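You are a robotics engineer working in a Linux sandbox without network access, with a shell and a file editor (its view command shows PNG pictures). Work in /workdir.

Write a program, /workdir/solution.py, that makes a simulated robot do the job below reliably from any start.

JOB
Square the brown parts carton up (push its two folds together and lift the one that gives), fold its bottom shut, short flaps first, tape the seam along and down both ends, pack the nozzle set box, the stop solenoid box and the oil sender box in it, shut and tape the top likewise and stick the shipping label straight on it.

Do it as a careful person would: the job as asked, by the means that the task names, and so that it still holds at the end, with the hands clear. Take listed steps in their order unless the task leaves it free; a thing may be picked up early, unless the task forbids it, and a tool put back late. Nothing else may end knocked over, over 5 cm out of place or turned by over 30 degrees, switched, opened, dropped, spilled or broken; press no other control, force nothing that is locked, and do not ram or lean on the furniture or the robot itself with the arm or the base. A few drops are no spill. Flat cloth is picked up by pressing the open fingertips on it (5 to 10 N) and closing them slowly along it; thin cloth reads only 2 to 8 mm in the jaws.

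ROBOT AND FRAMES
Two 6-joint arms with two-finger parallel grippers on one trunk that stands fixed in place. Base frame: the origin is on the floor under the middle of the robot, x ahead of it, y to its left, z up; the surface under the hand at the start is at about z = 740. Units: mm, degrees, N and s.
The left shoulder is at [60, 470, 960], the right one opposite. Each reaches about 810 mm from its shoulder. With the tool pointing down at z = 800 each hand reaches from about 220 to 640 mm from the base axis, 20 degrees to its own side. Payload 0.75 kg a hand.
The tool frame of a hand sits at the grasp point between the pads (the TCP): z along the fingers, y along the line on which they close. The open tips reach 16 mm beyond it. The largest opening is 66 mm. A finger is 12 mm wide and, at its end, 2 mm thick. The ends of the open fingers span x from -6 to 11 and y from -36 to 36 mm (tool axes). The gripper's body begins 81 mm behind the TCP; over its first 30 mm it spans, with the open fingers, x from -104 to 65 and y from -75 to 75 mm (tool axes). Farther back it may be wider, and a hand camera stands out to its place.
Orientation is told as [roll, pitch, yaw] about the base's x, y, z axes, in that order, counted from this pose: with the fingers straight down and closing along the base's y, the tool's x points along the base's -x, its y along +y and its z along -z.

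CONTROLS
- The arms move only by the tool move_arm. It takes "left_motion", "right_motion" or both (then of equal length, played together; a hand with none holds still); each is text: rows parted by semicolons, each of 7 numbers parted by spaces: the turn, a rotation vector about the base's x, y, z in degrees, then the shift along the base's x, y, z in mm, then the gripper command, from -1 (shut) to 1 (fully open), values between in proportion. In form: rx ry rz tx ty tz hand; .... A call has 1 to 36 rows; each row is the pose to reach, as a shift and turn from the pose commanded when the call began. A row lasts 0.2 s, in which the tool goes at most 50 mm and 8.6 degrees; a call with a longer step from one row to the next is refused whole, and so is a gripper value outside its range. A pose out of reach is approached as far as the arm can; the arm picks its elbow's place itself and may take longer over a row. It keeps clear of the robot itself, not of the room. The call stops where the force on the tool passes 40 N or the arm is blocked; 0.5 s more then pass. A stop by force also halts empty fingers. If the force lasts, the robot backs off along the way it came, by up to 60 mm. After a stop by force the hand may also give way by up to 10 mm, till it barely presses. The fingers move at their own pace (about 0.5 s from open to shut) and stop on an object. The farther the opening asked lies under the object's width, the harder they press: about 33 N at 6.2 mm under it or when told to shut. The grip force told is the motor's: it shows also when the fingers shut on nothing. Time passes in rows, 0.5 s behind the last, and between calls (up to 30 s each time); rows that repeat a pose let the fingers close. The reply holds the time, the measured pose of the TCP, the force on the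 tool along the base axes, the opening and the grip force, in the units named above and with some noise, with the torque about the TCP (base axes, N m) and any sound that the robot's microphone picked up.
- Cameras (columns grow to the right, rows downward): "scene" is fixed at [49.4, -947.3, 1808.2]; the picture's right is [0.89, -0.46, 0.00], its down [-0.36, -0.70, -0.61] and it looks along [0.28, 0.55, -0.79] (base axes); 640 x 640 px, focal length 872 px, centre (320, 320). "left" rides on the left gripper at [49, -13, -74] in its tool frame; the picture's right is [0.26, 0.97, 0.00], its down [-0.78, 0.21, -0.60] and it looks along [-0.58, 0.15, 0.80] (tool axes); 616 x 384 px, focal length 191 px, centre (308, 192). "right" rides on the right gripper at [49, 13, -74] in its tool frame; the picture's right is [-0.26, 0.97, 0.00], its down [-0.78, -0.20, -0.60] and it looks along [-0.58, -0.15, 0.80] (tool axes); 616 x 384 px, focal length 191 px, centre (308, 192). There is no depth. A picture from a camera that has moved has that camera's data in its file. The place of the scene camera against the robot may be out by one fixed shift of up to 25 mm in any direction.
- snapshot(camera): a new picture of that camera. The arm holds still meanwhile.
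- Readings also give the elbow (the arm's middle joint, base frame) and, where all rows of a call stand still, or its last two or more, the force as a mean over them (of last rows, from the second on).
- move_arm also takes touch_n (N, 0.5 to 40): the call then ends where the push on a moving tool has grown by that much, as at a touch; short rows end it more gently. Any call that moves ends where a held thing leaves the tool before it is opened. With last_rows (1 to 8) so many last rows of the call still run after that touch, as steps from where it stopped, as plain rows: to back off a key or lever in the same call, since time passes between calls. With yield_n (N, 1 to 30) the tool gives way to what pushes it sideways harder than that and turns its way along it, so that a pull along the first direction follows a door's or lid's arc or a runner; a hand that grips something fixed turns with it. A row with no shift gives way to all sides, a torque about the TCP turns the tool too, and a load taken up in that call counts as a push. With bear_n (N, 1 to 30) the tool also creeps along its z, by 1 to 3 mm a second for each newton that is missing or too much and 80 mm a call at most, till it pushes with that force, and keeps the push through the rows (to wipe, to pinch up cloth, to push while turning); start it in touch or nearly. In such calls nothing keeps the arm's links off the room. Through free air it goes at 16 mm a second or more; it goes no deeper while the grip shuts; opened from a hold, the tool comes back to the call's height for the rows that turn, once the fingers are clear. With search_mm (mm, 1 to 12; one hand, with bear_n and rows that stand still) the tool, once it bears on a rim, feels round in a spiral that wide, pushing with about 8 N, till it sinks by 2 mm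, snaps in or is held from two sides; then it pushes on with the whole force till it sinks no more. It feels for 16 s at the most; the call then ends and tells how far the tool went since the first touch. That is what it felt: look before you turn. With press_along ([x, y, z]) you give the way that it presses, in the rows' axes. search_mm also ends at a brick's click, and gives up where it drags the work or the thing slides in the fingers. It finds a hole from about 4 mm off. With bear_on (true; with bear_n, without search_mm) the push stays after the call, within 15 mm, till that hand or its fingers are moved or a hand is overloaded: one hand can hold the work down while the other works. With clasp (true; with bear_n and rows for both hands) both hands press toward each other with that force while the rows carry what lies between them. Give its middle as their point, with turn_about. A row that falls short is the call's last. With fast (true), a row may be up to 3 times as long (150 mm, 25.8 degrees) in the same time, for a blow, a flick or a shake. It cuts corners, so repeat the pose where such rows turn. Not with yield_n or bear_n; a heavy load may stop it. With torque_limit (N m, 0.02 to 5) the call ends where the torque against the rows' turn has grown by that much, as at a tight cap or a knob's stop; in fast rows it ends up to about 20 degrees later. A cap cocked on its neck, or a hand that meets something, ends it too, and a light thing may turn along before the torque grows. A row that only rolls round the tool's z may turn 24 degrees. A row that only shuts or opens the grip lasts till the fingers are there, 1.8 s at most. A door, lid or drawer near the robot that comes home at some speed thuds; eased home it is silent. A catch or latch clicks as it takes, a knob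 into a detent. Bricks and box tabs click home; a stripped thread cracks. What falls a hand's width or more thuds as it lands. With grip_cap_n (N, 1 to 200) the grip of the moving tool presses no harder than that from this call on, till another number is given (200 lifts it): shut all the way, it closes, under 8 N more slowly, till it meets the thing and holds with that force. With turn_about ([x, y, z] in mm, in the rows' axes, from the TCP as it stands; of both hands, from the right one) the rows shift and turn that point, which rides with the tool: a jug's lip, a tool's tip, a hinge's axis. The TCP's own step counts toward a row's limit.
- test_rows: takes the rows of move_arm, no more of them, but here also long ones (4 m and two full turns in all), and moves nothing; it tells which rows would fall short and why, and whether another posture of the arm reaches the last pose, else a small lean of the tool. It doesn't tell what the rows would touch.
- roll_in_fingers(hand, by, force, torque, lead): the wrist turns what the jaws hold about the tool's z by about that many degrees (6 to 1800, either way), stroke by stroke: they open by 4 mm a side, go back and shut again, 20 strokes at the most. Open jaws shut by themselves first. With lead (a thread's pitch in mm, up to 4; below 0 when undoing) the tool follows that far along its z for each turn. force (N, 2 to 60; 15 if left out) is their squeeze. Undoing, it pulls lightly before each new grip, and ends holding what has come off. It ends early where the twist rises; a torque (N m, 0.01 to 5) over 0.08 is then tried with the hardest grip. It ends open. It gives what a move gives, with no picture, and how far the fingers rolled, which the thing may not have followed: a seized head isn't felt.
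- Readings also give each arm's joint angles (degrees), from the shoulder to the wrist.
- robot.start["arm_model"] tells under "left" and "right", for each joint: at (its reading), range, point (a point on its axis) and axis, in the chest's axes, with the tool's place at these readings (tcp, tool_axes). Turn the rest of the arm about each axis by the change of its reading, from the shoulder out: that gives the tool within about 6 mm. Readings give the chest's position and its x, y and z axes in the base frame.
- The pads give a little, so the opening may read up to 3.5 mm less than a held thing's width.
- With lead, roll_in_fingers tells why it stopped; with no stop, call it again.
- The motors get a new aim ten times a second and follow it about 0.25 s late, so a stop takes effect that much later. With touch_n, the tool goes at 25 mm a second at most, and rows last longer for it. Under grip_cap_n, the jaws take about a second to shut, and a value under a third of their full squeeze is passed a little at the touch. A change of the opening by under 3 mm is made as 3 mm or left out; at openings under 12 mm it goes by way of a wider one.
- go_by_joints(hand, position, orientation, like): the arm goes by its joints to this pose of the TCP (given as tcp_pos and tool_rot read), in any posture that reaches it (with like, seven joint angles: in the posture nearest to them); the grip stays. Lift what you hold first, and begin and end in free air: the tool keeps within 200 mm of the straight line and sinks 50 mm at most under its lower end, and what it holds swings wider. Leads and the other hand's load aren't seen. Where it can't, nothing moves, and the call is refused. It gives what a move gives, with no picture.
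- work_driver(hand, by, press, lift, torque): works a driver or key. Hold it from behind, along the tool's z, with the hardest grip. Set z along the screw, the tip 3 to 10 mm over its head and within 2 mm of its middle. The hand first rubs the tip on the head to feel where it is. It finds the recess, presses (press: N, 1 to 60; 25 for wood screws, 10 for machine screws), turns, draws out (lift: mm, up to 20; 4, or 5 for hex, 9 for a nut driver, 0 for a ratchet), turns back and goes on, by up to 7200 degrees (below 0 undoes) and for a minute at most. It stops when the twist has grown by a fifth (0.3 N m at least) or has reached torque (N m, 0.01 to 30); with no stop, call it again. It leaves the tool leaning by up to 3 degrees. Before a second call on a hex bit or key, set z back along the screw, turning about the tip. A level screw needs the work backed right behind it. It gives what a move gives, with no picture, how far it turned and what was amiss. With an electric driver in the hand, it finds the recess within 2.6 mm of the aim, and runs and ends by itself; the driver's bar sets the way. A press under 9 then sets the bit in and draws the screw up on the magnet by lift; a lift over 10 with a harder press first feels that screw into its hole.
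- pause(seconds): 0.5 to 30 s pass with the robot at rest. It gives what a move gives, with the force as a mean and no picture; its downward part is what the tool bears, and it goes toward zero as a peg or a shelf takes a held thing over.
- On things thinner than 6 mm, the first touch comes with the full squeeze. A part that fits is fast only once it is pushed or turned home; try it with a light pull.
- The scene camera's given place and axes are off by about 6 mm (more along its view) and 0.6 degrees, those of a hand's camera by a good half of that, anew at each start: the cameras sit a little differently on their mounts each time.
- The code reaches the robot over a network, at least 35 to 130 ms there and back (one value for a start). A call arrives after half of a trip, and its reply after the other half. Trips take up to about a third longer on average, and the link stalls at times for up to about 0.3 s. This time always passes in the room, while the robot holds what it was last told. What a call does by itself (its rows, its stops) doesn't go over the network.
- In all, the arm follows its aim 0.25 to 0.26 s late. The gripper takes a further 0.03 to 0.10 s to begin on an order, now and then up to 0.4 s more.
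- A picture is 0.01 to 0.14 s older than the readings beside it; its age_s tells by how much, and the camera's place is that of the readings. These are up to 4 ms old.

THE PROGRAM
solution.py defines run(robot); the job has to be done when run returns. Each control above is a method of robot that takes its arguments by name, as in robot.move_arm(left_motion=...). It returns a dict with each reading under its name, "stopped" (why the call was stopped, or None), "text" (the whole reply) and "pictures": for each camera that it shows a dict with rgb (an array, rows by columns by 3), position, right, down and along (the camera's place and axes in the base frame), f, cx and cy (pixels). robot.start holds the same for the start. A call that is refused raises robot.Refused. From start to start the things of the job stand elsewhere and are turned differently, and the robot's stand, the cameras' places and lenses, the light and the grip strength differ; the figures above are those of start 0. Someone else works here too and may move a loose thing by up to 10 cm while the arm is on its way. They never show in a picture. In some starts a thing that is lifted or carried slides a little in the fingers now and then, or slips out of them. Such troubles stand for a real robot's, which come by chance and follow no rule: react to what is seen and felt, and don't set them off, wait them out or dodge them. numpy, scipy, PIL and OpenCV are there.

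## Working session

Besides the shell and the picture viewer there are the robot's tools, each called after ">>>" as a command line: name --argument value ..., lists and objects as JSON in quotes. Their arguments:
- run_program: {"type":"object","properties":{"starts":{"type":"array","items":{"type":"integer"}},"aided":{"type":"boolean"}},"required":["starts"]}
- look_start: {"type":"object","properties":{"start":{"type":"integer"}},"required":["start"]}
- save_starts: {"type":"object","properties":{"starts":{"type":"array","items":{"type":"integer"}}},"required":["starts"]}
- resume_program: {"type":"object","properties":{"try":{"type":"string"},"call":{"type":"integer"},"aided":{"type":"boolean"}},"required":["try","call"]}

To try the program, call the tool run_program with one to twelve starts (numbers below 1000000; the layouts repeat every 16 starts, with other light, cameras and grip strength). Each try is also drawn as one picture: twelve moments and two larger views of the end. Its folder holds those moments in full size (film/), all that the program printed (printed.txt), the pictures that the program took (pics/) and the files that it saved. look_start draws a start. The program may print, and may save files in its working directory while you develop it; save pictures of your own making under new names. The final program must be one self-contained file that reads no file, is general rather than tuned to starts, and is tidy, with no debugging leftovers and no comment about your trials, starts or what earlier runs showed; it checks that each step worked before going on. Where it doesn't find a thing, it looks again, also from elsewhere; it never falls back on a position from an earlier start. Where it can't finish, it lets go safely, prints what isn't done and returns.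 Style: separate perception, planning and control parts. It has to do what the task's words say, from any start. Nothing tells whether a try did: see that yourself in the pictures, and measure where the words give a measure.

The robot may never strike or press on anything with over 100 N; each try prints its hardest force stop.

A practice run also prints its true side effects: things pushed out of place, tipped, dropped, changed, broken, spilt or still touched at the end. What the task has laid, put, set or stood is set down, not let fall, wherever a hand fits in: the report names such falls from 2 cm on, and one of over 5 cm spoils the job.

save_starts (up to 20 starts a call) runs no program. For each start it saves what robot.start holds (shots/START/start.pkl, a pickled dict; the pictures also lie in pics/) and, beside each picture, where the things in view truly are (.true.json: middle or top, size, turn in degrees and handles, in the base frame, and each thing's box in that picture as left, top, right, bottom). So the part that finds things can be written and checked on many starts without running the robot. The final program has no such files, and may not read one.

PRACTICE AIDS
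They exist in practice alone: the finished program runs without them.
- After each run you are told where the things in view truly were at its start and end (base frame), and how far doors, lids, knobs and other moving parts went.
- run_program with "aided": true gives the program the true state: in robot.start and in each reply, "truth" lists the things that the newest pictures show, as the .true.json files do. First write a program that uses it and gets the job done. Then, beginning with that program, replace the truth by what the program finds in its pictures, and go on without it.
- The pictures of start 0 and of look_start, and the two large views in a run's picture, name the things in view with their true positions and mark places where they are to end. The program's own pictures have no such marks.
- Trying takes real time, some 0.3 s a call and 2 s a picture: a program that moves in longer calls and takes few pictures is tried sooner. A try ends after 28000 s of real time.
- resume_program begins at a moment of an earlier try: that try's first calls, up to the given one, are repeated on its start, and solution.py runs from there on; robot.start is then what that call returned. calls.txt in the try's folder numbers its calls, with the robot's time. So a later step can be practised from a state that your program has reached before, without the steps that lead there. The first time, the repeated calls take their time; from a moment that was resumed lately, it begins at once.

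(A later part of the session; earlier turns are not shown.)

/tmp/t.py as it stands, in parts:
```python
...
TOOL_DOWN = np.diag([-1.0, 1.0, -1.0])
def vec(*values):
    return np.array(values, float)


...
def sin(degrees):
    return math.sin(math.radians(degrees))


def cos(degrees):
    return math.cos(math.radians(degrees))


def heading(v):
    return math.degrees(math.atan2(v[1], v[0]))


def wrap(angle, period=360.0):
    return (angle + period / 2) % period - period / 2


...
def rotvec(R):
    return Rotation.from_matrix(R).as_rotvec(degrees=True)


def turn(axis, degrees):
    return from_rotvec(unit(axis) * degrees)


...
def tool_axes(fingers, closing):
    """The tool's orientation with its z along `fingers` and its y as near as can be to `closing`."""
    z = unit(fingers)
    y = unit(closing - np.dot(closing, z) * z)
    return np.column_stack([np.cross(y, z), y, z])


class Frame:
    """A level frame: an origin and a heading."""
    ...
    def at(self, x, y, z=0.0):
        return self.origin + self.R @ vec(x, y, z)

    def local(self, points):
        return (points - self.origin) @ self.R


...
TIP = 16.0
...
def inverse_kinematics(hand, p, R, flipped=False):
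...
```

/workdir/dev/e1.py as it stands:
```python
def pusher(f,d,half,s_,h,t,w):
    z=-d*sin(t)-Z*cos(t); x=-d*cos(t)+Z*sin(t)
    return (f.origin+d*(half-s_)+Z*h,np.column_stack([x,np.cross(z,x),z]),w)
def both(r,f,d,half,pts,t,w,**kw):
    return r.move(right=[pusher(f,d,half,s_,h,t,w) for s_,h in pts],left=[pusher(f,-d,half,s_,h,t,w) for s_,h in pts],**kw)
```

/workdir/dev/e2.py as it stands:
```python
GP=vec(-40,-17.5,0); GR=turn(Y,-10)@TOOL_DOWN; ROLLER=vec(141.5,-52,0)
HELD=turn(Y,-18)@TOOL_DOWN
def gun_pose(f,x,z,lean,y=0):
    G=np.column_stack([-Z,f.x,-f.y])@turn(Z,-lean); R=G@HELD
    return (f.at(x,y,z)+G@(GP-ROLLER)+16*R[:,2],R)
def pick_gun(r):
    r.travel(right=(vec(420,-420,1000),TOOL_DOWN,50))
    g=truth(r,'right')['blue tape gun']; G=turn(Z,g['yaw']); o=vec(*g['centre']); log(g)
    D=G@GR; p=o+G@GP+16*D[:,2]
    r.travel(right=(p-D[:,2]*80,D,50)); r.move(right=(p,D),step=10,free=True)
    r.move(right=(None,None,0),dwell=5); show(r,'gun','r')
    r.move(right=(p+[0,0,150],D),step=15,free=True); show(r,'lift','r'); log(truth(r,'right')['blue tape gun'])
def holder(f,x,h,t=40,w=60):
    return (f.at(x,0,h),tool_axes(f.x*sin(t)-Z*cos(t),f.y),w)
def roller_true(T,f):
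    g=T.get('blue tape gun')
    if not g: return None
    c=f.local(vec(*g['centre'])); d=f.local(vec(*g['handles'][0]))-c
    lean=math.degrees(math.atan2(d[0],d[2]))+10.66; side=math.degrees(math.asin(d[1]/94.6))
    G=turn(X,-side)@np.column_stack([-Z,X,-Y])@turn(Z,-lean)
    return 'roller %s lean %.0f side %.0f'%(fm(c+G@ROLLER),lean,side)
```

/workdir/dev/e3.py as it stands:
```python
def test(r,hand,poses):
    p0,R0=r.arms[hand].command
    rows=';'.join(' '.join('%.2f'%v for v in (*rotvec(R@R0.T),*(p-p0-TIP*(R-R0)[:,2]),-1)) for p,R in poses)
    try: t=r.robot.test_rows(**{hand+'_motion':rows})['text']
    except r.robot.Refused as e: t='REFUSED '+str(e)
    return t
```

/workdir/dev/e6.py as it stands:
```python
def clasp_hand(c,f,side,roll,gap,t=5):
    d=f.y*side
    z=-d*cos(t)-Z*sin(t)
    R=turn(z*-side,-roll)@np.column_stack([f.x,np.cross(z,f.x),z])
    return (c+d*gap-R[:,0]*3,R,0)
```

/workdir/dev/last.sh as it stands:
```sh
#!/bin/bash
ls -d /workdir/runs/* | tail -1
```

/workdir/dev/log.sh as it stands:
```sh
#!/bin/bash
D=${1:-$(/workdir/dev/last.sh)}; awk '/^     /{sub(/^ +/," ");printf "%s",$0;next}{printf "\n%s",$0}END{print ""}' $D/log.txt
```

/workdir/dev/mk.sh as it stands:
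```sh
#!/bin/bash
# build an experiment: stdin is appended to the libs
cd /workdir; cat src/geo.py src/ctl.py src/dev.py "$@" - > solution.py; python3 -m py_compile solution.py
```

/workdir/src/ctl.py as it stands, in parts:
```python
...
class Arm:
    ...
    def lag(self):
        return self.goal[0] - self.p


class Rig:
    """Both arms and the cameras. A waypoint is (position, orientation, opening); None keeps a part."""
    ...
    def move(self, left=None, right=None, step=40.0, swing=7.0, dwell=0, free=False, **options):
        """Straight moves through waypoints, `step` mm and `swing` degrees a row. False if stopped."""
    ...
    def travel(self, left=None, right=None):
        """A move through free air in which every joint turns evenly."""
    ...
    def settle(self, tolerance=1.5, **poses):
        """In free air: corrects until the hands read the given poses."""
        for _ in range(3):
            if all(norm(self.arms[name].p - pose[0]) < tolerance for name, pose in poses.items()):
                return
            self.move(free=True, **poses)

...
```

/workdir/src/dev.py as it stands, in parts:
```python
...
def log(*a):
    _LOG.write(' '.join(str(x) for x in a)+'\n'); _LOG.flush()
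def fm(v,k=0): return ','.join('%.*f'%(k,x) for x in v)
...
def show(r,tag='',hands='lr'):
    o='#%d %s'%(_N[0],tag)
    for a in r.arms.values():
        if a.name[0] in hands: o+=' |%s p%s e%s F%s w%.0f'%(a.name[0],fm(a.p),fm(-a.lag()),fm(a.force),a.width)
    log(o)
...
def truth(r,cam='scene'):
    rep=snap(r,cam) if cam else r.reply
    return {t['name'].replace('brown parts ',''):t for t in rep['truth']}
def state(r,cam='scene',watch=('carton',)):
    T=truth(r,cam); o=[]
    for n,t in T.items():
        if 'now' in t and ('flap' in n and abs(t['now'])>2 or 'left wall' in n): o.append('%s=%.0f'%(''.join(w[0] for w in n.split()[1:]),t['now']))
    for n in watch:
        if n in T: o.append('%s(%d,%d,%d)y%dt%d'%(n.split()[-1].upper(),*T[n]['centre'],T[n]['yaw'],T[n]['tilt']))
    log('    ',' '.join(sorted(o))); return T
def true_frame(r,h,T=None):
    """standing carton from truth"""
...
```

View /tmp/m.png

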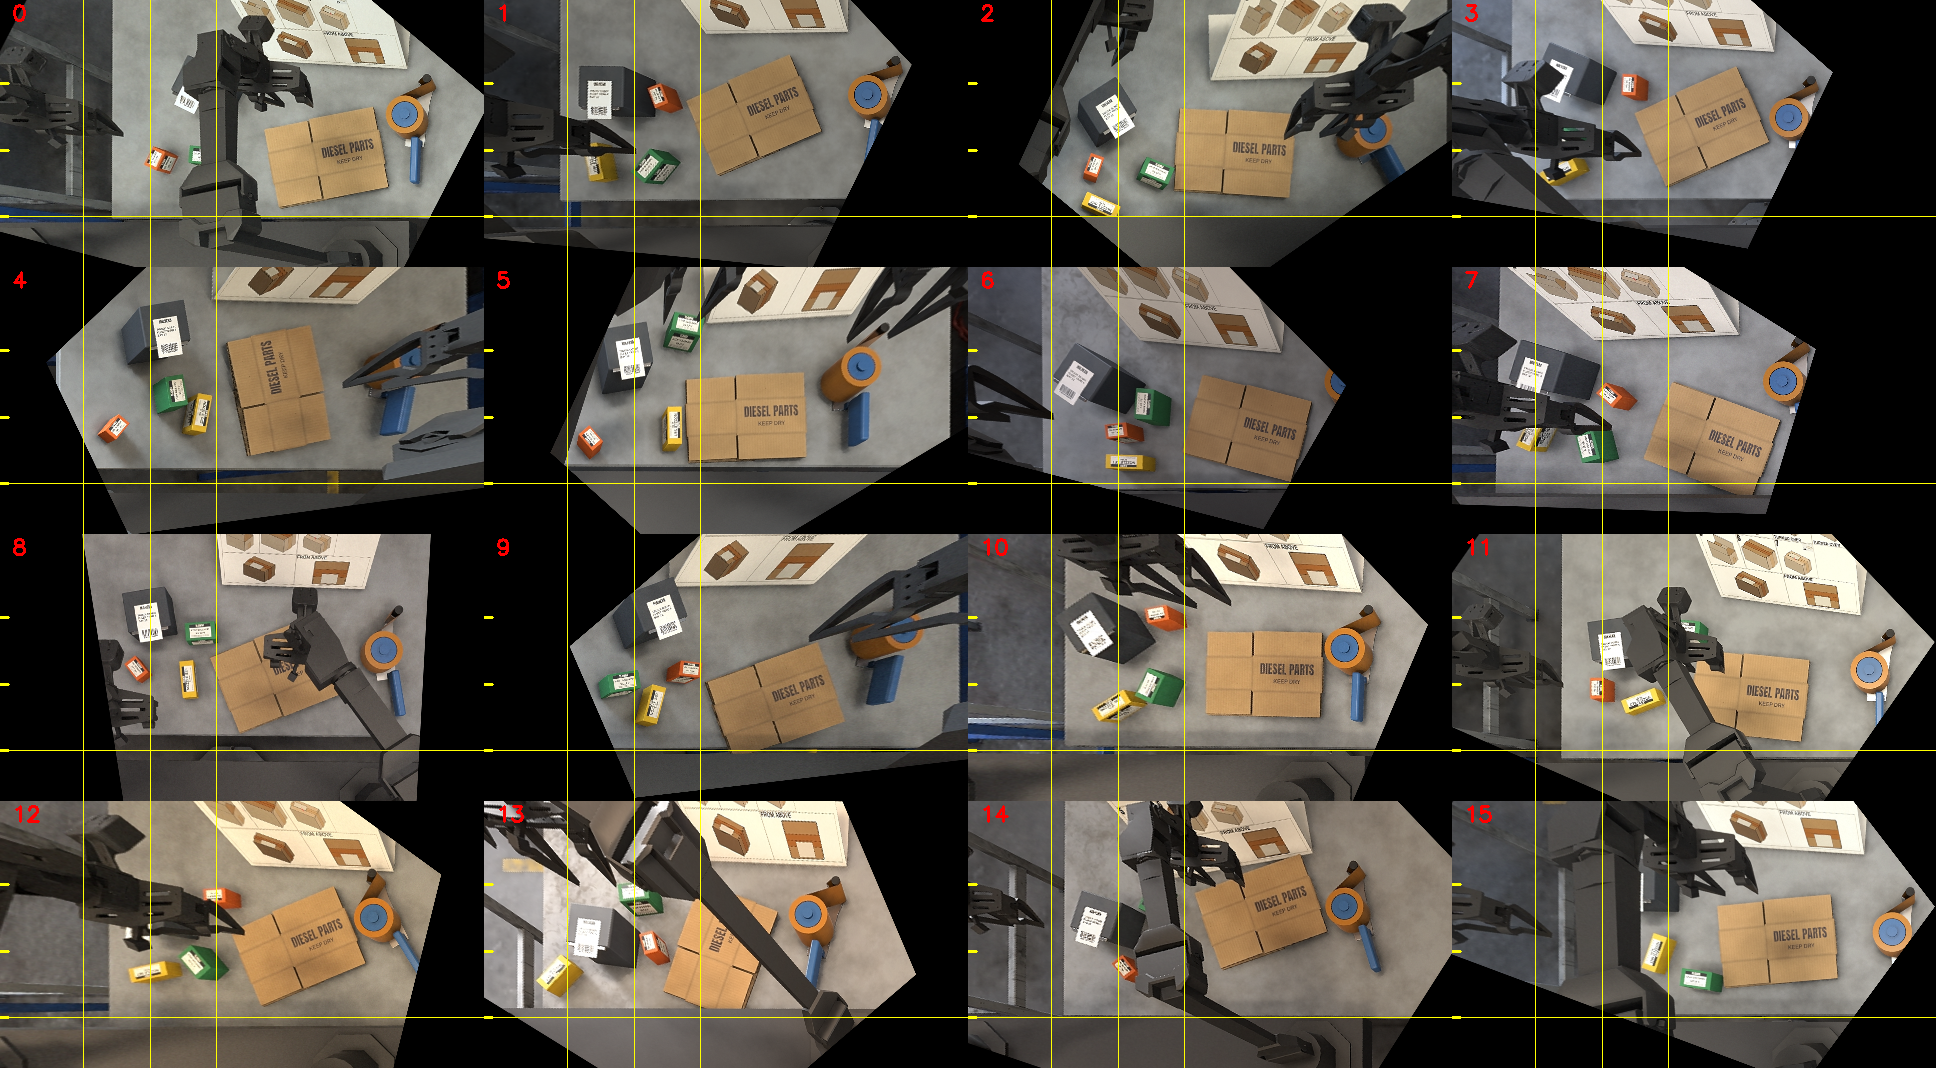

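```bash
cd /workdir; awk '/^def run/,0' runs/030_start2/solution.py | cut -c1-220; cat dev/sq0.py | cut -c1-200
```

```text
def run(robot):
    r=Rig(robot); w=Frame((354.5,-57.5,910),-65)
    r.move(right=pusher(w,w.x,102,40,70,0,30),left=pusher(w,-w.x,102,40,70,0,30),free=True)
    for pts in ([(45,10)],[(47,-8)],[(47,-15)],[(46,-22)],[(44,-30)]):
        ok=both(r,w,w.x,102,pts,0,30,step=6); show(r); state(r)
        if not ok: break
    both(r,w,w.x,102,[(45,60)],0,30,step=20); state(r)
    robot.pause(seconds=5); state(r)
    both(r,w,w.x,102,[(45,10),(47,-14)],0,30,step=6); state(r)
    robot.pause(seconds=20); state(r)
    both(r,w,w.x,102,[(45,60)],0,30,step=20); state(r)
    robot.pause(seconds=20); state(r)
def sc(d): return math.sin(math.radians(d)),math.cos(math.radians(d))
class Sq:
    def __init__(s,o,yaw):
        s.o=vec(o[0],o[1],740); s.u=turn(Z,yaw)@X; s.v=np.cross(Z,s.u)
    def P(s,uu,vv,z): return s.o+uu*s.u+vv*s.v+z*Z
    def L(s,uu,z,t=22):
        si,k=sc(t); R=tool_axes(s.u*si-Z*k,s.v); return (s.P(uu-6*k,0,z+6*si)-16*R[:,2],R,-1)
    def R(s,uu,z,t=35):
        si,k=sc(t); R=tool_axes(-s.u*si-Z*k,-s.v); return (s.P(uu+6*k,0,z+6*si)-16*R[:,2],R,-1)
    def arc(s,ang,c,zr,t=35):
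        si,k=sc(ang); d=unit([200+140*k,140*si])
        return s.R(100+140*k-c*d[0],zr+140*si-c*d[1]+3,t)
def open_up(a,q):
    a.go(left=q.L(-115,60),right=q.R(255,60))
    a.go(left=q.L(-115,20),right=q.R(255,20),step=20);a.go(left=q.L(-115,-2),right=q.R(255,-2),step=5,hold=2)
    zl=a.pose('left')[0][2]-q.L(0,0)[0][2]; zr=a.pose('right')[0][2]-q.R(0,0)[0][2]; print(round(zl,1),round(zr,1))
    a.go(left=q.L(-100,zl-3),right=q.R(240,zr-4),step=5)
    a.go(left=q.L(-94,zl-4),right=q.R(226,zr-4),step=5)
    prev=2
    for ang,c in [(15,20),(30,14),(50,10)]:
        a.go(right=[q.arc(x,c,zr) for x in np.linspace(prev,ang,4)[1:]],step=8); prev=ang
    return zl,zr
def tip(p,R,g=-1): return (p-16*R[:,2],R,g)
def notch(q,ang,zr,c=0,w=30,du=0):
    si,k=sc(ang); b=90-ang/2; t=min(b,55); st,kt=sc(t)
    R=tool_axes(-q.u*st-Z*kt,-q.u*kt+Z*st)
    if R[0,0]>0: R=R@turn(Z,180)
    depth=min(w/2/math.tan(math.radians(ang/2)),25); sb,kb=sc(b)
    return tip(q.P(101+(142-c)*k-depth*sb+du,0,zr+3+(142-c)*si-depth*kb),R,w/33-1)
class St:
    def __init__(s,c,yaw,h): s.o=vec(c[0],c[1],h); s.e=turn(Z,yaw)@X; s.n=np.cross(Z,s.e)
    def P(s,x,y,z): return s.o+x*s.e+y*s.n+z*Z
    def hold(s,t,r=48,g=-1,dz=0):
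        si,k=sc(t); return (s.P(0,72+r*si,r*k+dz),turn(s.e,-t)@tool_axes(-Z,s.n),g)
def shorts(a,q):
    RR=tool_axes(-Z,q.e)
    if RR[1,0]<0: RR=RR@turn(Z,180)
    F=lambda sg,s_,h:tip(q.P(sg*(102-s_),-5,h),RR)
    p,R,_=q.hold(12,100)
    a.go(left=[(q.P(0,110,130),R,.4),(q.P(0,75,95),R,.4)],right=(q.P(-130,-60,160),RR,-1))
    a.go(left=(q.P(0,75,48),R,.4),step=10); a.go(left=(None,None,-1),hold=3); a.show('pinch'); a.state()
    a.go(left=[q.hold(t,dz=-6) for t in (15,25,35)],step=6); a.show('bent'); a.state()
    for sg in (-1,1):
        a.go(right=[F(sg,-25,110),F(sg,-25,42)])
        a.go(right=[F(sg,25,40),F(sg,40,15),F(sg,35,-15)],step=10); a.show(); a.state()
        a.go(right=F(sg,34,-45),step=5); a.show(); a.state()
        a.go(right=[F(sg,34,-20),F(sg,34,120)],step=20); a.state()
def pusher(q,d,half,s_,h,t,g):
    si,k=sc(t); z=-d*si-Z*k; x=-d*k+Z*si
    R=np.column_stack([x,np.cross(z,x),z])
    return tip(q.o+d*(half-s_)+Z*h,R,g)
def both(a,q,d,half,pts,t,g,**kw):
    return a.go(right=[pusher(q,d,half,s_,h,t,g) for s_,h in pts],left=[pusher(q,-d,half,s_,h,t,g) for s_,h in pts],**kw)
```

```bash
cd /workdir; for n in 020 021 022 023 024; do echo "== $n"; awk '/^def run/,0' runs/${n}_start2/solution.py | cut -c1-230 | head -24; done; tail -1 runs/020_start2/calls.txt
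```

```text
== 020
def run(robot):
    a=Arms(robot); q=Sq((391,-59),-95); a.cmd['left']=q.L(-94,1.8)[:2]; a.cmd['right']=q.arc(50,10,3.9)[:2]; a.grip={'left':-1,'right':-1}
    zl,zr=5.8,3.9
    a.go(left=q.L(-98,zl-3,35),rot=4)
    a.go(right=[q.arc(x,8,zr-10) for x in (60,70,80)],step=10); a.state()
    a.go(right=[q.arc(x,6,zr-10) for x in (65,50,35)]+[q.arc(30,-30,zr)],step=15); a.state()
    a.go(right=notch(q,30,zr,du=45)); a.show(); a.state()
    a.go(right=[notch(q,x,zr,4) for x in (35,45,60,75,88)],step=10); a.show('88'); a.state()
    a.go(right=notch(q,88,zr,12),step=4); a.show('press'); a.state()
    a.go(left=[q.L(-130,20,35),q.L(-170,200,35)]); a.show('left off'); a.state()
    for x in (100,115,130):
        a.go(right=notch(q,x,zr,12),step=8); a.show(x); a.state()
    for x in (145,160,172):
        a.go(right=notch(q,x,zr,12,du=142*(sc(130)[1]-sc(x)[1])),step=8); a.show(x); a.state()
    a.go(right=[notch(q,x,zr,0,du=142*(sc(130)[1]-sc(x)[1])) for x in (150,130)]+[notch(q,110,zr,0),notch(q,100,zr,-50)],step=10); a.show(x); a.state()
== 021
def run(robot):
    a=Arms(robot); q=Sq((390,-56),-87); a.grip['left']=-1
    RR=tool_axes(-q.u,Z)
    if RR[0,0]>0: RR=tool_axes(-q.u,-Z)
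    Rp=lambda uu,z,g=.6:tip(q.P(uu,0,z),RR,g)
    a.go(right=[q.R(190,190,60),Rp(150,150),Rp(125,105)],left=[q.L(-140,150,40),q.L(-125,100,52)],rot=6); a.show('ready')
    a.settle(right=Rp(112,105)[:2],left=q.L(-112,100,52)[:2]); a.show(); a.state()
    a.go(right=(None,None),left=(None,None),hold=10,bear_n=7,clasp=True); a.show('clasp'); a.state()
    a.go(right=(a.cmd['right'][0]+Z*80,None),left=(a.cmd['left'][0]+Z*80,None),step=8,bear_n=7,clasp=True); a.show('up'); a.state()
    a.go(right=(None,turn(-q.u,90)@a.cmd['right'][1]),left=(None,None),rot=5,bear_n=7,clasp=True); a.show('rot'); print(a.state().get('carton'))
    p,R=a.cmd['right']; R2=turn(q.v,-25)@R
    if R2[2,2]>0: R2=turn(q.v,25)@R
    a.go(right=(p+16*R[:,2]-16*R2[:,2]-Z*40,R2),left=(a.cmd['left'][0]-Z*40,None),rot=3,bear_n=7,clasp=True); a.show('rock'); print(a.state().get('carton'))
    a.go(right=(a.cmd['right'][0]-Z*30,None),left=(a.cmd['left'][0]-Z*30,None),step=4,bear_n=7,clasp=True); a.show('down'); print(a.state().get('carton'))
    a.go(right=(a.cmd['right'][0]+q.u*45,None),left=(a.cmd['left'][0]-q.u*45,None),step=6); a.show('off'); print(a.state().get('carton'))
== 022
def run(robot):
    a=Arms(robot); q=Sq((390,-56),-87); a.grip['left']=-1
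    R0=tool_axes(q.v,-Z)
    a.go(left=([330,200,1000],tool_axes([-0.2,-.8,-.55],[-1,0,0]),1))
    a.go(right=[([330,-200,1010],tool_axes([0.2,0.2,-1],[-1,0,0]),0),(q.P(15,-160,200),turn(q.u,-30)@R0,0),(q.P(15,-155,149),R0,0)]); a.show(); print(a.now['right_joint angles']); a.state(); a.snap('right'); a.snap('left')
    a.settle(right=(q.P(15,-140,148),R0))
    a.go(right=(a.cmd['right'][0]+q.v*70,None),step=15);a.settle(right=(q.P(15,-54,148),R0)); a.show('in'); a.state()
    a.go(right=(None,None,-1),hold=4); a.show('grip'); a.state()
    R1=turn(-q.u,90)@R0; R2=TOOL_DOWN
    a.go(right=[(q.P(15,-54,200),R0),(q.P(15,-40,260),turn(-q.u,35)@R0)],step=20,rot=5); a.show(); print(a.state().get('carton'))
    a.go(right=[(q.P(15,0,260),R1),([370,-132,970],R2)],step=20,rot=5); a.show(); print(a.state().get('carton'))
    a.go(right=([370,-132,914],R2),step=5,hold=2); a.show(); print(a.state().get('carton'))
    a.go(right=(None,None,0),hold=3); a.go(right=([370,-132,1050],R2)); a.show(); print(a.state().get('carton'))
== 023
def run(robot):
    a=Arms(robot)
    def test(h,*poses):
        p0,R0=a.cmd[h]
        r=robot.test_rows(**{h+'_motion':";".join(" ".join("%.2f"%x for x in (*rotvec(R@R0.T),*(vec(*p)-p0),0)) for p,R in poses)})
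        return r
    first=True
    for name,R,xs in [('down',TOOL_DOWN,(60,120,160,200,240)),('hv',tool_axes(X,-Z),(240,280,320,360,400,440)),('hh',tool_axes(X,Y),(240,280,320,360,400)),('hv20',tool_axes(vec(1,.36,0),-Z),(240,280,320))]:
      for x in xs:
        r=test('right',((350,-200,1050),TOOL_DOWN),((x,-70,1050),R),((x,-70,750),R))
        if first: print({k:v for k,v in r.items() if k!='pictures'}); first=False
        print(name,x,r['text'][:200].replace('\n',' '))
== 024
def run(robot):
    a=Arms(robot); q=Sq((390,-56),-87); a.grip['left']=-1
    R0=tool_axes(q.v,-Z); Rp=lambda d:turn(-q.u,d)@R0
    a.go(left=([330,250,1000],tool_axes([-0.2,-.8,-.55],[-1,0,0]),1))
    a.go(right=[([330,-200,1010],tool_axes([0.2,0.2,-1],[-1,0,0]),0),(q.P(15,-160,200),Rp(30),0.5),(q.P(15,-150,146),Rp(16),.5)]); a.show(); a.snap('right')
    a.go(right=[(q.P(15,-105,144),Rp(10)),(q.P(15,-70,144),R0)],step=15);a.settle(right=(q.P(15,-54,148),R0)); a.show('in'); a.state()
    a.go(right=(None,None,-1),hold=4); a.show('grip'); a.state()
    R2=TOOL_DOWN
    a.go(right=[(q.P(15,-54,200),R0),(q.P(15,-40,270),Rp(35))],step=20,rot=5); a.show(); print(a.state().get('carton'))
    a.go(right=[(q.P(15,0,270),Rp(90)),([370,-132,980],R2)],step=20,rot=5); a.show(); print(a.state().get('carton'))
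    a.go(right=([370,-132,912],R2),step=5,hold=2); a.show(); print(a.state().get('carton'))
    a.go(right=(None,None,0),hold=3); a.go(right=([370,-132,1050],R2)); a.show(); print(a.state().get('carton'))
36 47.0 s snapshot
```

```bash
cd /workdir; dev/mk.sh dev/e1.py dev/e2.py dev/e4.py dev/e6.py <<'EOF'
def run(robot):
    r=Rig(robot); r.right.opening=60; r.left.opening=60
    r.travel(right=(vec(400,-350,1050),TOOL_DOWN,60))
    f=true_frame(r,740); log(f.origin,f.yaw)
    def C(x,z,ro,g): return dict(left=clasp_hand(f.at(x,0,z),f,1,ro,g),right=clasp_hand(f.at(x,0,z),f,-1,ro,g))
    def path(pts,**k):
        P=[C(*p) for p in pts]; r.move(left=[p['left'] for p in P],right=[p['right'] for p in P],**k); T=truth(r)
        b=T['carton back wall']; ax=vec(*b['axis'])
        log(pts[-1],fm(r.left.lag()),fm(r.right.lag()),fm(r.left.force),fm(r.right.force),"front",fm(vec(*T['carton']['centre'])-r.left.p),'back',fm(vec(*b['centre'])-r.right.p),'rot %.0f side %.0f'%(math.degrees(math.atan2(ax@f.x,ax[2])),math.degrees(math.asin(ax@f.y))))
        return T
    r.travel(**C(-35,260,270,105)); r.move(**C(-35,140,270,92),free=True); r.settle(**C(-35,140,270,88))
    path([(-35,140,270,70)],step=4)
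    path([(-35,165,270,70)],step=10)
    path([(-35+50*k/12,165+55*sin(k*15)-5*k/12,270-7.5*k,70) for k in range(1,13)],swing=8)
    path([(15,134,180,70)],step=4)
    path([(15,136,180,92)],step=8,free=True)
    T=path([(15,300,180,120)],free=True)
    r.travel(left=(vec(330,250,1000),TOOL_DOWN,60),right=(vec(300,-300,1080),TOOL_DOWN,40))
    T=truth(r); a=vec(*T['carton']['centre']); b=vec(*T['carton back wall']['centre']); c=(a+b)/2; ax=vec(*T['carton back wall']['axis'])
    g=Frame((c[0],c[1],740),wrap(heading(ax),180)); log(g.origin,g.yaw)
    R0=tool_axes(g.x,-Z); Rp=lambda d:turn(g.y,d)@R0
    m=-117
    r.travel(right=(g.at(m-40,0,260),Rp(30),46)); r.move(right=(g.at(m-25,0,205),Rp(10)),free=True); show(r,'pre','r'); log(r.right.joints)
    r.move(right=[(g.at(m+20,0,205),Rp(5)),(g.at(m+60,0,205),R0)],step=15,free=True); r.settle(right=(g.at(m+82,0,205),R0)); show(r,'in','r'); state(r)
    r.move(right=(None,None,0),dwell=4); show(r,'grip','r'); state(r)
    k=Frame((350,-190,740),-8)
    R2=turn(Z,k.yaw-g.yaw)@Rp(90)
    r.move(right=[(g.at(m+82,0,250),R0),(g.at(m+110,0,300),Rp(35))],step=20,swing=5); state(r)
    r.move(right=[(g.at(m+170,0,270),Rp(75)),(k.at(102,0,140),R2)],step=20,swing=5,free=True); state(r)
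    r.move(right=(k.at(102,0,87),R2),step=5,dwell=1); show(r,'down','r'); state(r)
    r.move(right=(None,None,30),dwell=2); r.move(right=(k.at(102,0,230),R2),free=True); state(r)
    w=true_frame(r,847); log(w.origin,w.yaw)
    r.travel(right=pusher(w,-w.y,72,10,130,22,50),left=pusher(w,w.y,72,10,130,22,50))
    both(r,w,-w.y,72,[(16,85)],22,50,free=True); both(r,w,-w.y,72,[(16,50)],22,50,step=10); show(r); state(r)
    for pts in ([(-10,48),(-35,35)],[(-48,10)],[(-48,-5)],[(-45,-15)]):
        both(r,w,-w.y,72,pts,22,50,step=8); show(r,pts[-1]); state(r)
    both(r,w,-w.y,72,[(-35,40),(-30,110)],22,50,step=15,free=True); state(r)
EOF
```

```text
(no output)
```

>>> resume_program --try "056_start2" --call 365 --aided true

```text
start 2: the program ran to its end; ended at 557 s after 54 calls; force stops 0; side effects: none; picture: runs/067_start2/film.png
truly, at the start (base frame, mm): brown parts carton middle [390.0, -63.0, 742.0], turned -94.0 degrees; nozzle set box middle [224.0, 260.0, 756.0], turned 66.0 degrees; brown parts carton inside top [346.0, -60.0, 813.0], turned -94.0 degrees; stop solenoid box middle [317.0, 104.0, 762.0], turned -113.0 degrees; oil sender box middle [335.0, 281.0, 760.0], turned -20.0 degrees; shipping label middle [449.0, 228.0, 815.0], turned -58.0 degrees; label feeder middle [477.0, 245.0, 777.0], turned -58.0 degrees; brown parts carton left bottom flap middle [310.0, -28.0, 748.0], turned to 0.0 degrees (shut 90.0, open 0.0); brown parts carton front bottom flap middle [304.0, -57.0, 742.0], turned to 0.0 degrees (shut 90.0, open 0.0); brown parts carton back bottom flap middle [294.0, -197.0, 751.0], turned to 0.0 degrees (shut 90.0, open 0.0); brown parts carton left wall middle [393.0, -33.0, 748.0], turned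 to 2.0 degrees (shut 90.0, open 0.0); brown parts carton back wall middle [381.0, -203.0, 751.0], turned to 178.0 degrees (shut 90.0, open 0.0); brown parts carton left top flap middle [475.0, -39.0, 748.0], turned to 0.0 degrees (shut 90.0, open 0.0); brown parts carton front top flap middle [477.0, -70.0, 742.0], turned to 0.0 degrees (shut 90.0, open 0.0); brown parts carton back top flap middle [467.0, -209.0, 751.0], turned to 0.0 degrees (shut 90.0, open 0.0)
truly, at the end (base frame, mm): brown parts carton middle [379.0, -149.0, 792.0], turned -13.0 degrees; nozzle set box middle [224.0, 260.0, 756.0], turned 66.0 degrees; brown parts carton inside top [363.0, -219.0, 748.0], turned -13.0 degrees; stop solenoid box middle [315.0, 127.0, 762.0], turned -112.0 degrees; oil sender box middle [335.0, 281.0, 760.0], turned -20.0 degrees; shipping label middle [449.0, 228.0, 815.0], turned -58.0 degrees; brown parts carton front top flap middle [383.0, -132.0, 874.0], turned to -30.5 degrees (shut 90.0, open 0.0); brown parts carton back top flap middle [344.0, -319.0, 863.0], turned to -56.5 degrees (shut 90.0, open 0.0); brown parts carton left top flap middle [266.0, -198.0, 875.0], turned to 1.1 degrees (shut 90.0, open 0.0); brown parts carton right top flap middle [464.0, -242.0, 875.0], turned to -0.0 degrees (shut 90.0, open 0.0); brown parts carton back wall middle [350.0, -290.0, 792.0], turned to 91.6 degrees (shut 90.0, open 0.0); brown parts carton left wall middle [265.0, -197.0, 792.0], turned to 88.4 degrees (shut 90.0, open 0.0); brown parts carton right wall middle [464.0, -243.0, 792.0], turned to 88.4 degrees (shut 90.0, open 0.0); brown parts carton back bottom flap middle [358.0, -256.0, 742.0], turned to 90.2 degrees (shut 90.0, open 0.0);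 brown parts carton front bottom flap middle [371.0, -184.0, 742.0], turned to 90.2 degrees (shut 90.0, open 0.0); brown parts carton right bottom flap middle [429.0, -235.0, 747.0], turned to 92.4 degrees (shut 90.0, open 0.0)
truly, parts that move: brown parts carton left bottom flap turns from 90 (shut) to 0 (open) degrees: 0 at the start, 0 to 94.6 on the way, 92 at the end; brown parts carton front bottom flap turns from 90 (shut) to 0 (open) degrees: 0 at the start, 0 to 90.3 on the way, 90.2 at the end; brown parts carton back bottom flap turns from 90 (shut) to 0 (open) degrees: 0 at the start, 0 to 90.4 on the way, 90.2 at the end; brown parts carton left wall turns from 90 (shut) to 0 (open) degrees: 2 at the start, 2 to 88.4 on the way, 88.4 at the end; brown parts carton back wall turns from 90 (shut) to 0 (open) degrees: 178 at the start, 91.6 to 178 on the way, 91.6 at the end; brown parts carton left top flap turns from 90 (shut) to 0 (open) degrees: 0 at the start, 0 to 1.1 on the way, 1.1 at the end; brown parts carton front top flap turns from 90 (shut) to 0 (open) degrees: 0 at the start, -36.4 to 7.8 on the way, -30.5 at the end; brown parts carton back top flap turns from 90 (shut) to 0 (open) degrees: 0 at the start, -112.5 to 0.1 on the way, -56.5 at the end
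```

```bash
cd /workdir; dev/log.sh; tail -1 $(dev/last.sh)/calls.txt
```

```text
[356. -76. 740.] -6.0
(-35, 140, 270, 70) -7,-8,3 -6,6,-1 -4,25,9 -6,-24,6 front 37,-11,-19 back 34,0,-23 rot 0 side 0
(-35, 165, 270, 70) -3,-9,14 -2,5,1 4,6,-6 3,-8,-4 front 37,-12,-19 back 34,-1,-23 rot 0 side 3
(15.0, 160.0, 180.0, 70) -9,-10,-2 -5,5,-5 -4,13,7 -5,-14,7 front -26,-11,-59 back -26,3,-43 rot 90 side -1
(15, 134, 180, 70) -15,-9,-9 -8,6,-8 -3,14,10 -4,-10,9 front -28,-5,-39 back -26,8,-39 rot 90 side -1
(15, 136, 180, 92) 0,0,0 0,0,0 3,-2,-4 3,1,-5 front -19,-21,-26 back -17,23,-33 rot 90 side -1
(15, 300, 180, 120) 0,0,0 0,0,0 0,-0,-3 -1,0,-3 front -25,-45,-198 back -13,51,-198 rot 90 side -1
[354.5 -75.  740. ] -6.911227119024687
#23 pre |r p213,-61,945 e-0,-0,-0 F2,1,2 w46
[ 97.6  32.8  98.5 -73.1  94.   43.2]
#27 in |r p321,-71,944 e-0,-0,-0 F-0,-6,2 w46 CARTON(363,-4,844)y-97t92 bbf=90 fbf=90 lbf=94 lw=88 rbf=94
#29 grip |r p321,-71,945 e-0,0,1 F0,-3,2 w3 CARTON(363,-4,844)y-98t92 bbf=90 fbf=90 lbf=94 lw=88 rbf=94 CARTON(322,-3,935)y-5t89 bbf=90 fbf=90 lbf=93 rbf=93 CARTON(355,-128,836)y-6t89 bbf=90 fbf=90 lbf=92 rbf=93
#35 down |r p453,-205,832 e2,-0,5 F1,-0,7 w3 CARTON(356,-129,792)y-6t89 bbf=90 fbf=90 lbf=92 rbf=93 CARTON(356,-130,792)y-6t90 bbf=90 fbf=90 lw=88 rbf=92
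[ 350.5 -201.5  847. ] -6.0
  IKWARN#40 left [ 56.  47.  29.  10.  89. 125.] 7
  IKWARN#41 left [ 60.  61.  11.  13.  89. 146.] -16
  IKWARN#42 left [ 60.  64.  11.  12.  86. 145.] -6
#43  |l p341,-130,916 e-15,16,19 F-4,2,11 w50 |r p346,-256,902 e1,1,5 F-0,2,13 w50 CARTON(356,-130,792)y-6t90 bbf=90 fbf=90 ftf=8 lw=88 rbf=92
  IKWARN#44 left [ 60.  66.  11.  13.  85. 145.] -20
#45 (-35, 35) |l p353,-102,912 e-9,-7,30 F1,-10,11 w49 |r p344,-305,888 e5,3,6 F3,5,2 w50 CARTON(363,-137,792)y-8t90 bbf=90 btf=-39 fbf=90 ftf=-19 lw=88 rbf=92
#47 (-48, 10) |l p361,-88,901 e-2,-6,44 F0,-1,16 w49 |r p342,-321,859 e4,-0,2 F2,2,8 w50 CARTON(368,-141,792)y-9t90 bbf=90 btf=-75 ftf=-36 lbf=92 lw=88 rbf=92
#49 (-48, -5) |l p364,-78,837 e1,4,-5 F-3,4,1 w50 |r p342,-324,842 e4,-3,0 F2,-2,8 w50 CARTON(375,-154,792)y-12t90 bbf=90 btf=-98 fbf=90 ftf=-30 lw=88 rbf=92
#51 (-45, -15) |l p364,-84,832 e1,1,-0 F-5,7,1 w50 |r p343,-320,835 e5,-2,3 F-1,-5,12 w50 CARTON(376,-152,792)y-12t90 bbf=90 btf=-112 fbf=90 ftf=-30 lw=88 rbf=92
  IKWARN#52 left [ 58.  56.  24.  14.  82. 142.] 4 CARTON(379,-149,792)y-13t90 bbf=90 btf=-56 fbf=90 ftf=-30 lw=88 rbf=92
419 557.1 s snapshot
```

```bash
cd /workdir; cat > dev/e7.py <<'EOF'
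BOX={'nozzle set box':(105,40,32),'stop solenoid box':(85,50,45),'oil sender box':(60,40,40)}
def box_true(r,name,cams=('scene','left','right')):
    for c in cams:
        T=truth(r,c)
        if name in T: return Frame((*T[name]['centre'][:2],740),T[name]['yaw']),T[name]
def down(xdir): return np.column_stack([xdir,np.cross(-Z,xdir),-Z])
def stage(r,name):
    b,_=box_true(r,name); h=BOX[name][2]
    opts=[]
    for s in (1,-1):
        R=down(b.x*s); q=inverse_kinematics('left',b.at(0,0,20),R)
        for s2 in (1,-1):
            R2=down(Y*s2); q2=inverse_kinematics('left',vec(315,25,760),R2); opts.append((max(abs(q[5]),abs(q2[5]))+abs(q[5]-q2[5])*.3,R,R2))
    _,R,R2=min(opts,key=lambda o:o[0])
    r.travel(left=(b.at(0,0,h+70),R,66)); r.settle(left=(b.at(0,0,h+15),R)); r.move(left=(b.at(0,0,h-20),R),step=12,free=True)
    r.move(left=(None,None,0),dwell=3); show(r,'grip','l')
    r.move(left=(b.at(0,0,h+70),R),step=20,dwell=3,free=True); show(r,'lift','l')
    r.travel(left=(vec(315,25,740+h+60),R2,0)); r.move(left=(vec(315,25,740+h-10),R2),free=True); r.move(left=(vec(315,25,740+h-22),R2),step=5); show(r,'set','l')
    r.move(left=(None,None,66),dwell=2); r.move(left=(vec(315,25,740+h+70),R2),free=True); r.travel(left=(vec(280,300,950),R2,66))
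def pack(r,name,w,e,off):
    b,t=box_true(r,name); h=BOX[name][2]; d=b.x if b.x[1]>0 else -b.x; log(t['centre'],t['yaw'])
    R=down(d); p=b.origin-d*off
    r.travel(right=(p+Z*190,turn(X,15)@R,66)); r.move(right=(p+Z*(h+15),R),free=True); r.settle(right=(p+Z*(h+12),R)); r.move(right=(p+Z*(h-15),R),step=10,free=True)
    r.move(right=(None,None,0),dwell=3); show(r,'grip','r')
    R2=down(w.y); fl=747.5+h-15
    r.move(right=[(p+Z*120,turn(X,8)@R),(p+Z*235-Y*30,turn(X,20)@R),(vec(*w.at(e,-12)[:2],975),R2)],step=30,free=True); log(truth(r,'right').get(name,{}).get('centre'))
    r.settle(right=(vec(*w.at(e,-12)[:2],930),R2)); r.move(right=(vec(*w.at(e,-12)[:2],fl+25),R2),step=15); show(r,'in','r')
    r.move(right=(vec(*w.at(e,-12)[:2],fl-3),R2),step=5); show(r,'set','r')
    r.move(right=(None,None,min(66,BOX[name][1]+14)),dwell=2); state(r,'right',('carton',name))
    return R2
def shove(r,w,R,name,e0,sg):
    P=lambda e,z:(vec(*w.at(e,-8)[:2],z),R)
    top=747.5+BOX[name][2]
    r.move(right=P(e0,top+14),step=12); r.move(right=(*P(-sg*14,top+14),0),step=10,dwell=2); r.move(right=P(-sg*14,top-14),step=8); show(r,'beside','r')
    r.move(right=P(sg*10,top-14),step=6); r.move(right=(*P(sg*10,top-14),33),dwell=1); r.move(right=(*P(sg*10,top-14),66),dwell=2); show(r,'pushed','r')
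    r.move(right=[(*P(0,top-10),50),P(0,950)],step=20,free=True)
EOF
dev/mk.sh dev/e1.py dev/e2.py dev/e4.py dev/e6.py dev/e7.py <<'EOF'
def run(robot):
    r=Rig(robot); r.right.opening=30; r.left.opening=60
    w=true_frame(r,847); log(w.origin,w.yaw)
    R=tool_axes(-Z,w.y)
    def bend(a,rr=30,op=0): return (w.at(0,-72-rr*sin(a),rr*cos(a)),turn(w.x,a)@R,op)
    r.travel(right=bend(0,120,46)); r.settle(right=bend(0,85)[:2]); r.move(right=bend(0,30,46),step=15,free=True); r.move(right=bend(0),dwell=3); show(r,'pinch','r')
    r.move(right=[bend(a) for a in range(5,76,5)]); show(r,'bent','r'); state(r)
    r.move(right=[bend(a) for a in (65,55,45)]); r.move(right=bend(45,30,46),dwell=2); r.move(right=[bend(45,100,46),bend(20,160,46)],step=20,free=True); state(r)
    w=true_frame(r,847); log(w.origin,w.yaw)
    for name,e,off,sg in (('nozzle set box',-12,12,-1),('oil sender box',12,5,1),('stop solenoid box',0,10,0)):
        stage(r,name); w=true_frame(r,847); R2=pack(r,name,w,e,off)
        if sg: shove(r,w,R2,name,e,sg)
        else: r.move(right=(vec(*w.at(0,-8)[:2],950),R2),step=20,free=True)
        T={**truth(r,'right'),**state(r)}; w=true_frame(r,847,T); log([(n[:3],fm(w.local(vec(*T[n]['centre']))),round(T[n]['yaw']-w.yaw)) for n in BOX if n in T])
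EOF
```

```text
(no output)
```

>>> resume_program --try "067_start2" --call 404 --aided true

```text
start 2: the program crashed; ended at 605 s after 57 calls; force stops 0; side effects: none; picture: runs/068_start2/film.png
truly, at the start (base frame, mm): brown parts carton middle [390.0, -63.0, 742.0], turned -94.0 degrees; nozzle set box middle [224.0, 260.0, 756.0], turned 66.0 degrees; brown parts carton inside top [346.0, -60.0, 813.0], turned -94.0 degrees; stop solenoid box middle [317.0, 104.0, 762.0], turned -113.0 degrees; oil sender box middle [335.0, 281.0, 760.0], turned -20.0 degrees; shipping label middle [449.0, 228.0, 815.0], turned -58.0 degrees; label feeder middle [477.0, 245.0, 777.0], turned -58.0 degrees; brown parts carton left bottom flap middle [310.0, -28.0, 748.0], turned to 0.0 degrees (shut 90.0, open 0.0); brown parts carton front bottom flap middle [304.0, -57.0, 742.0], turned to 0.0 degrees (shut 90.0, open 0.0); brown parts carton back bottom flap middle [294.0, -197.0, 751.0], turned to 0.0 degrees (shut 90.0, open 0.0); brown parts carton left wall middle [393.0, -33.0, 748.0], turned to 2.0 degrees (shut 90.0, open 0.0); brown parts carton back wall middle [381.0, -203.0, 751.0], turned to 178.0 degrees (shut 90.0, open 0.0); brown parts carton left top flap middle [475.0, -39.0, 748.0], turned to 0.0 degrees (shut 90.0, open 0.0); brown parts carton front top flap middle [477.0, -70.0, 742.0], turned to 0.0 degrees (shut 90.0, open 0.0); brown parts carton back top flap middle [467.0, -209.0, 751.0], turned to 0.0 degrees (shut 90.0, open 0.0)
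truly, at the end (base frame, mm): brown parts carton middle [319.0, -186.0, 792.0], turned 8.0 degrees; nozzle set box middle [224.0, 260.0, 756.0], turned 66.0 degrees; stop solenoid box middle [315.0, 127.0, 762.0], turned -112.0 degrees; oil sender box middle [335.0, 281.0, 760.0], turned -20.0 degrees; shipping label middle [449.0, 228.0, 815.0], turned -58.0 degrees; label feeder middle [477.0, 245.0, 777.0], turned -58.0 degrees; brown parts carton front top flap middle [319.0, -186.0, 879.0], turned to 0.2 degrees (shut 90.0, open 0.0); brown parts carton left top flap middle [231.0, -272.0, 875.0], turned to 1.0 degrees (shut 90.0, open 0.0); brown parts carton right top flap middle [432.0, -243.0, 875.0], turned to 0.0 degrees (shut 90.0, open 0.0); brown parts carton left wall middle [230.0, -272.0, 792.0], turned to 88.4 degrees (shut 90.0, open 0.0); brown parts carton left bottom flap middle [266.0, -266.0, 746.0], turned to 91.3 degrees (shut 90.0, open 0.0); brown parts carton back top flap middle [343.0, -329.0, 879.0], turned to -1.4 degrees (shut 90.0, open 0.0)
truly, parts that move: brown parts carton left bottom flap turns from 90 (shut) to 0 (open) degrees: 0 at the start, 0 to 94.6 on the way, 91.3 at the end; brown parts carton front bottom flap turns from 90 (shut) to 0 (open) degrees: 0 at the start, 0 to 90.3 on the way, 90.2 at the end; brown parts carton back bottom flap turns from 90 (shut) to 0 (open) degrees: 0 at the start, 0 to 90.4 on the way, 90.2 at the end; brown parts carton left wall turns from 90 (shut) to 0 (open) degrees: 2 at the start, 2 to 88.4 on the way, 88.4 at the end; brown parts carton back wall turns from 90 (shut) to 0 (open) degrees: 178 at the start, 91.6 to 178 on the way, 91.6 at the end; brown parts carton left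 top flap turns from 90 (shut) to 0 (open) degrees: 0 at the start, 0 to 1.1 on the way, 1 at the end; brown parts carton front top flap turns from 90 (shut) to 0 (open) degrees: 0 at the start, 0 to 1.1 on the way, 0.2 at the end; brown parts carton back top flap turns from 90 (shut) to 0 (open) degrees: 0 at the start, -2.6 to 0.1 on the way, -1.4 at the end
Traceback (most recent call last):
  File "solution.py", line 456, in run
    T={**truth(r,'right'),**state(r)}; w=true_frame(r,847,T); log([(n[:3],fm(w.local(vec(*T[n]['centre']))),round(T[n]['yaw']-w.yaw)) for n in BOX if n in T])
                                         ~~~~~~~~~~^^^^^^^^^
  File "solution.py", line 328, in true_frame
    c=(vec(*T['carton']['centre'])+T['carton back wall']['centre'])/2
                                   ~^^^^^^^^^^^^^^^^^^^^
KeyError: 'carton back wall'
```

```bash
cd /workdir; dev/log.sh; tail -1 $(dev/last.sh)/calls.txt
```

```text
[ 350.5 -201.5  847. ] -6.0
#7 pinch |r p342,-273,876 e-1,-0,-1 F5,4,0 w2
#8 bent |r p340,-303,853 e-0,-2,-1 F-4,1,1 w2 CARTON(334,-176,960)y-4t161 bbf=90 fbf=90 lbf=92 lw=88 rbf=92 CARTON(319,-186,792)y8t90 bbf=90 lbf=91 lw=88 rbf=92
[ 331. -257.  847.] 8.0
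  STOP#17 None ["left hand out of reach, approached as far as the arm can: row 2 (row 2: the arm would meet the robot's body; short by 21.0 mm and 0.0 degrees)"]
  STOP#18 None ["left hand out of reach, approached as far as the arm can: row 1 (row 1: the arm would meet the robot's body; short by 22.0 mm and 1.0 degrees)"]
  STOP#19 None ["left hand out of reach, approached as far as the arm can: row 1 (row 1: the arm would meet the robot's body; short by 22.0 mm and 1.0 degrees)"]
  STOP#20 None ["left hand out of reach, approached as far as the arm can: row 1 (row 1: the arm would meet the robot's body; short by 12.0 mm and 0.0 degrees)"]
#21 grip |l p224,262,807 e-0,1,-1 F-2,2,1 w0
#22 lift |l p225,260,842 e-0,-0,-0 F-1,0,-4 w0
#25 set |l p313,23,749 e-2,-2,-1 F1,-1,2 w0
[224.0, 260.0, 756.0] 66.0
  IKWARN#30 right [  67.   52.   27.    6.   87. -142.] 6
  IKWARN#31 right [  77.   67.   11.    3.   91. -169.] -30
  STOP#32 None ['right hand out of reach, approached as far as the arm can: row 3 (row 3: joint 2 at its end (1 is at the shoulder); short by 30.0 mm and 4.0 degrees)']
  IKWARN#32 right [  77.   71.   11.    1.   91. -169.] -32
  STOP#33 None ["right hand out of reach, approached as far as the arm can: row 2 (row 2: the arm would meet the robot's body; short by 19.0 mm and 2.0 degrees)"]
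  IKWARN#33 right [  77.   72.   11.    1.   91. -168.] -32
  STOP#34 None ["right hand out of reach, approached as far as the arm can: row 1 (row 1: the arm would meet the robot's body; short by 8.0 mm and 1.0 degrees)"]
  IKWARN#34 right [  77.   72.   11.    1.   91. -168.] -32
  STOP#35 None ["right hand out of reach, approached as far as the arm can: row 1 (row 1: the arm would meet the robot's body; short by 7.0 mm and 1.0 degrees)"]
  IKWARN#35 right [  77.   71.   11.    1.   91. -168.] -8
  STOP#36 None ["right hand out of reach, approached as far as the arm can: row 2 (row 2: the arm would meet the robot's body; short by 4.0 mm and 0.0 degrees)"]
  IKWARN#36 right [  77.   69.   14.    1.   90. -168.] 0
#37 grip |r p191,142,829 e-3,0,-3 F1,4,1 w0
  IKWARN#37 right [  77.   70.   11.    1.   91. -169.] -27
  STOP#38 None ['right hand out of reach, approached as far as the arm can: row 2 (row 2: the arm is stretched; short by 13.0 mm and 1.0 degrees)']
[224.0, 260.0, 756.0]
  IKWARN#39 right [  76.   51.   46.    1.   75. -173.] 27
  STOP#40 None ['right hand out of reach, approached as far as the arm can: row 3 (row 3: joint 6 at its end (1 is at the shoulder); short by 23.0 mm and 2.0 degrees)']
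  IKWARN#40 right [  72.   38.   64.    2.   70. -180.] 63
  STOP#41 None ['right hand out of reach, approached as far as the arm can: row 1 (row 1: joint 6 at its end (1 is at the shoulder); short by 38.0 mm and 3.0 degrees)']
  IKWARN#41 right [  72.   35.   67.    2.   69. -180.] 70
  STOP#42 None ['right hand out of reach, approached as far as the arm can: row 1 (row 1: joint 6 at its end (1 is at the shoulder); short by 36.0 mm and 3.0 degrees)']
  IKWARN#42 right [  73.   37.   63.    2.   69. -177.] 62
  STOP#43 None ['right hand out of reach, approached as far as the arm can: row 1 (row 1: joint 6 at its end (1 is at the shoulder); short by 17.0 mm and 2.0 degrees)']
#43 in |r p212,82,907 e-0,-0,-0 F2,10,1 w0
  IKWARN#43 right [  74.   37.   61.    1.   70. -176.] 57
  STOP#44 None ['right hand out of reach, approached as far as the arm can: row 2 (row 2: joint 6 at its end (1 is at the shoulder); short by 7.0 mm and 1.0 degrees)']
#44 set |r p214,80,932 e-0,-0,-0 F2,7,0 w0
  IKWARN#44 right [  74.   35.   61.    1.   70. -175.] 56 BOX(224,260,756)y66t0 CARTON(319,-186,792)y8t90 fbf=90 lbf=91 lw=88
  IKWARN#46 right [  73.   33.   65.    1.   68. -177.] 65
  STOP#47 None ['right hand out of reach, approached as far as the arm can: row 1 (row 1: joint 6 at its end (1 is at the shoulder); short by 12.0 mm and 2.0 degrees)']
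  IKWARN#47 right [  73.   31.   65.    1.   68. -177.] 66
  STOP#48 None ['right hand out of reach, approached as far as the arm can: row 1 (row 1: joint 6 at its end (1 is at the shoulder); short by 13.0 mm and 1.0 degrees)']
  IKWARN#48 right [  73.   30.   66.    1.   68. -176.] 69
  STOP#49 None ['right hand out of reach, approached as far as the arm can: row 2 (row 2: joint 6 at its end (1 is at the shoulder); short by 10.0 mm and 1.0 degrees)']
#49 beside |r p218,68,978 e-0,-0,-0 F1,9,2 w0
  IKWARN#49 right [  73.   27.   68.    0.   67. -176.] 72
  STOP#50 None ['right hand out of reach, approached as far as the arm can: row 2 (row 2: joint 6 at its end (1 is at the shoulder); short by 7.0 mm and 1.0 degrees)']
  IKWARN#50 right [  71.   21.   77.    1.   63. -181.] 96
  STOP#51 None ['right hand out of reach, approached as far as the arm can: row 1 (row 1: joint 6 at its end (1 is at the shoulder); short by 30.0 mm and 3.0 degrees)']
  IKWARN#51 right [  71.   20.   78.    1.   63. -181.] 99
  STOP#52 None ['right hand out of reach, approached as far as the arm can: row 1 (row 1: joint 6 at its end (1 is at the shoulder); short by 31.0 mm and 3.0 degrees)']
#52 pushed |r p221,55,1001 e-0,-0,-0 F2,8,1 w66
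  IKWARN#52 right [  72.   20.   75.    0.   64. -178.] 91
  STOP#53 None ['right hand out of reach, approached as far as the arm can: row 1 (row 1: joint 6 at its end (1 is at the shoulder); short by 12.0 mm and 2.0 degrees)'] CARTON(319,-186,792)y8t90 fbf=90 lbf=91 lw=88
461 605.2 s snapshot
```

```bash
cd /workdir; dev/mk.sh dev/e1.py dev/e2.py dev/e3.py dev/e7.py <<'EOF'
import re
def run(robot):
    r=Rig(robot)
    r.travel(left=(vec(330,250,950),TOOL_DOWN,66),right=(vec(330,-300,950),TOOL_DOWN,66))
    def ok(hand,p,R,g):
        p0,R0=r.arms[hand].command
        rows=';'.join(' '.join('%.2f'%v for v in (*rotvec(R@R0.T),*(q-p0-TIP*(R-R0)[:,2]),g)) for q in (p-R[:,2]*120,p))
        t=robot.test_rows(**{hand+'_motion':rows})['text']
        if not _W.get('x') : log(t); _W['x']=1
        return 'body' not in t
    def xmin(hand,y,z,R,g):
        lo,hi=130,290
        for _ in range(5):
            m=(lo+hi)/2
            if ok(hand,vec(m,y,z),R,g): hi=m
            else: lo=m
        return hi
    for y in (260,100):
        log(y,'open',[(a,xmin('left',y,755,down(turn(Z,a)@X),1)) for a in (180,135,90,-135,-90)])
    log('shut',[(a,xmin('left',260,755,down(turn(Z,a)@X),-1)) for a in (180,90)])
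    log('lean away',[(a,xmin('left',260,755,turn(Y,25)@down(turn(Z,a)@X),1)) for a in (180,90)])
    log('z',[(z,xmin('left',260,z,down(Y),1)) for z in (790,810,830,850)])
    log('right',[(y,xmin('right',y,755,down(Y),1)) for y in (-100,-300,-450,-600)])
EOF
```

```text
(no output)
```

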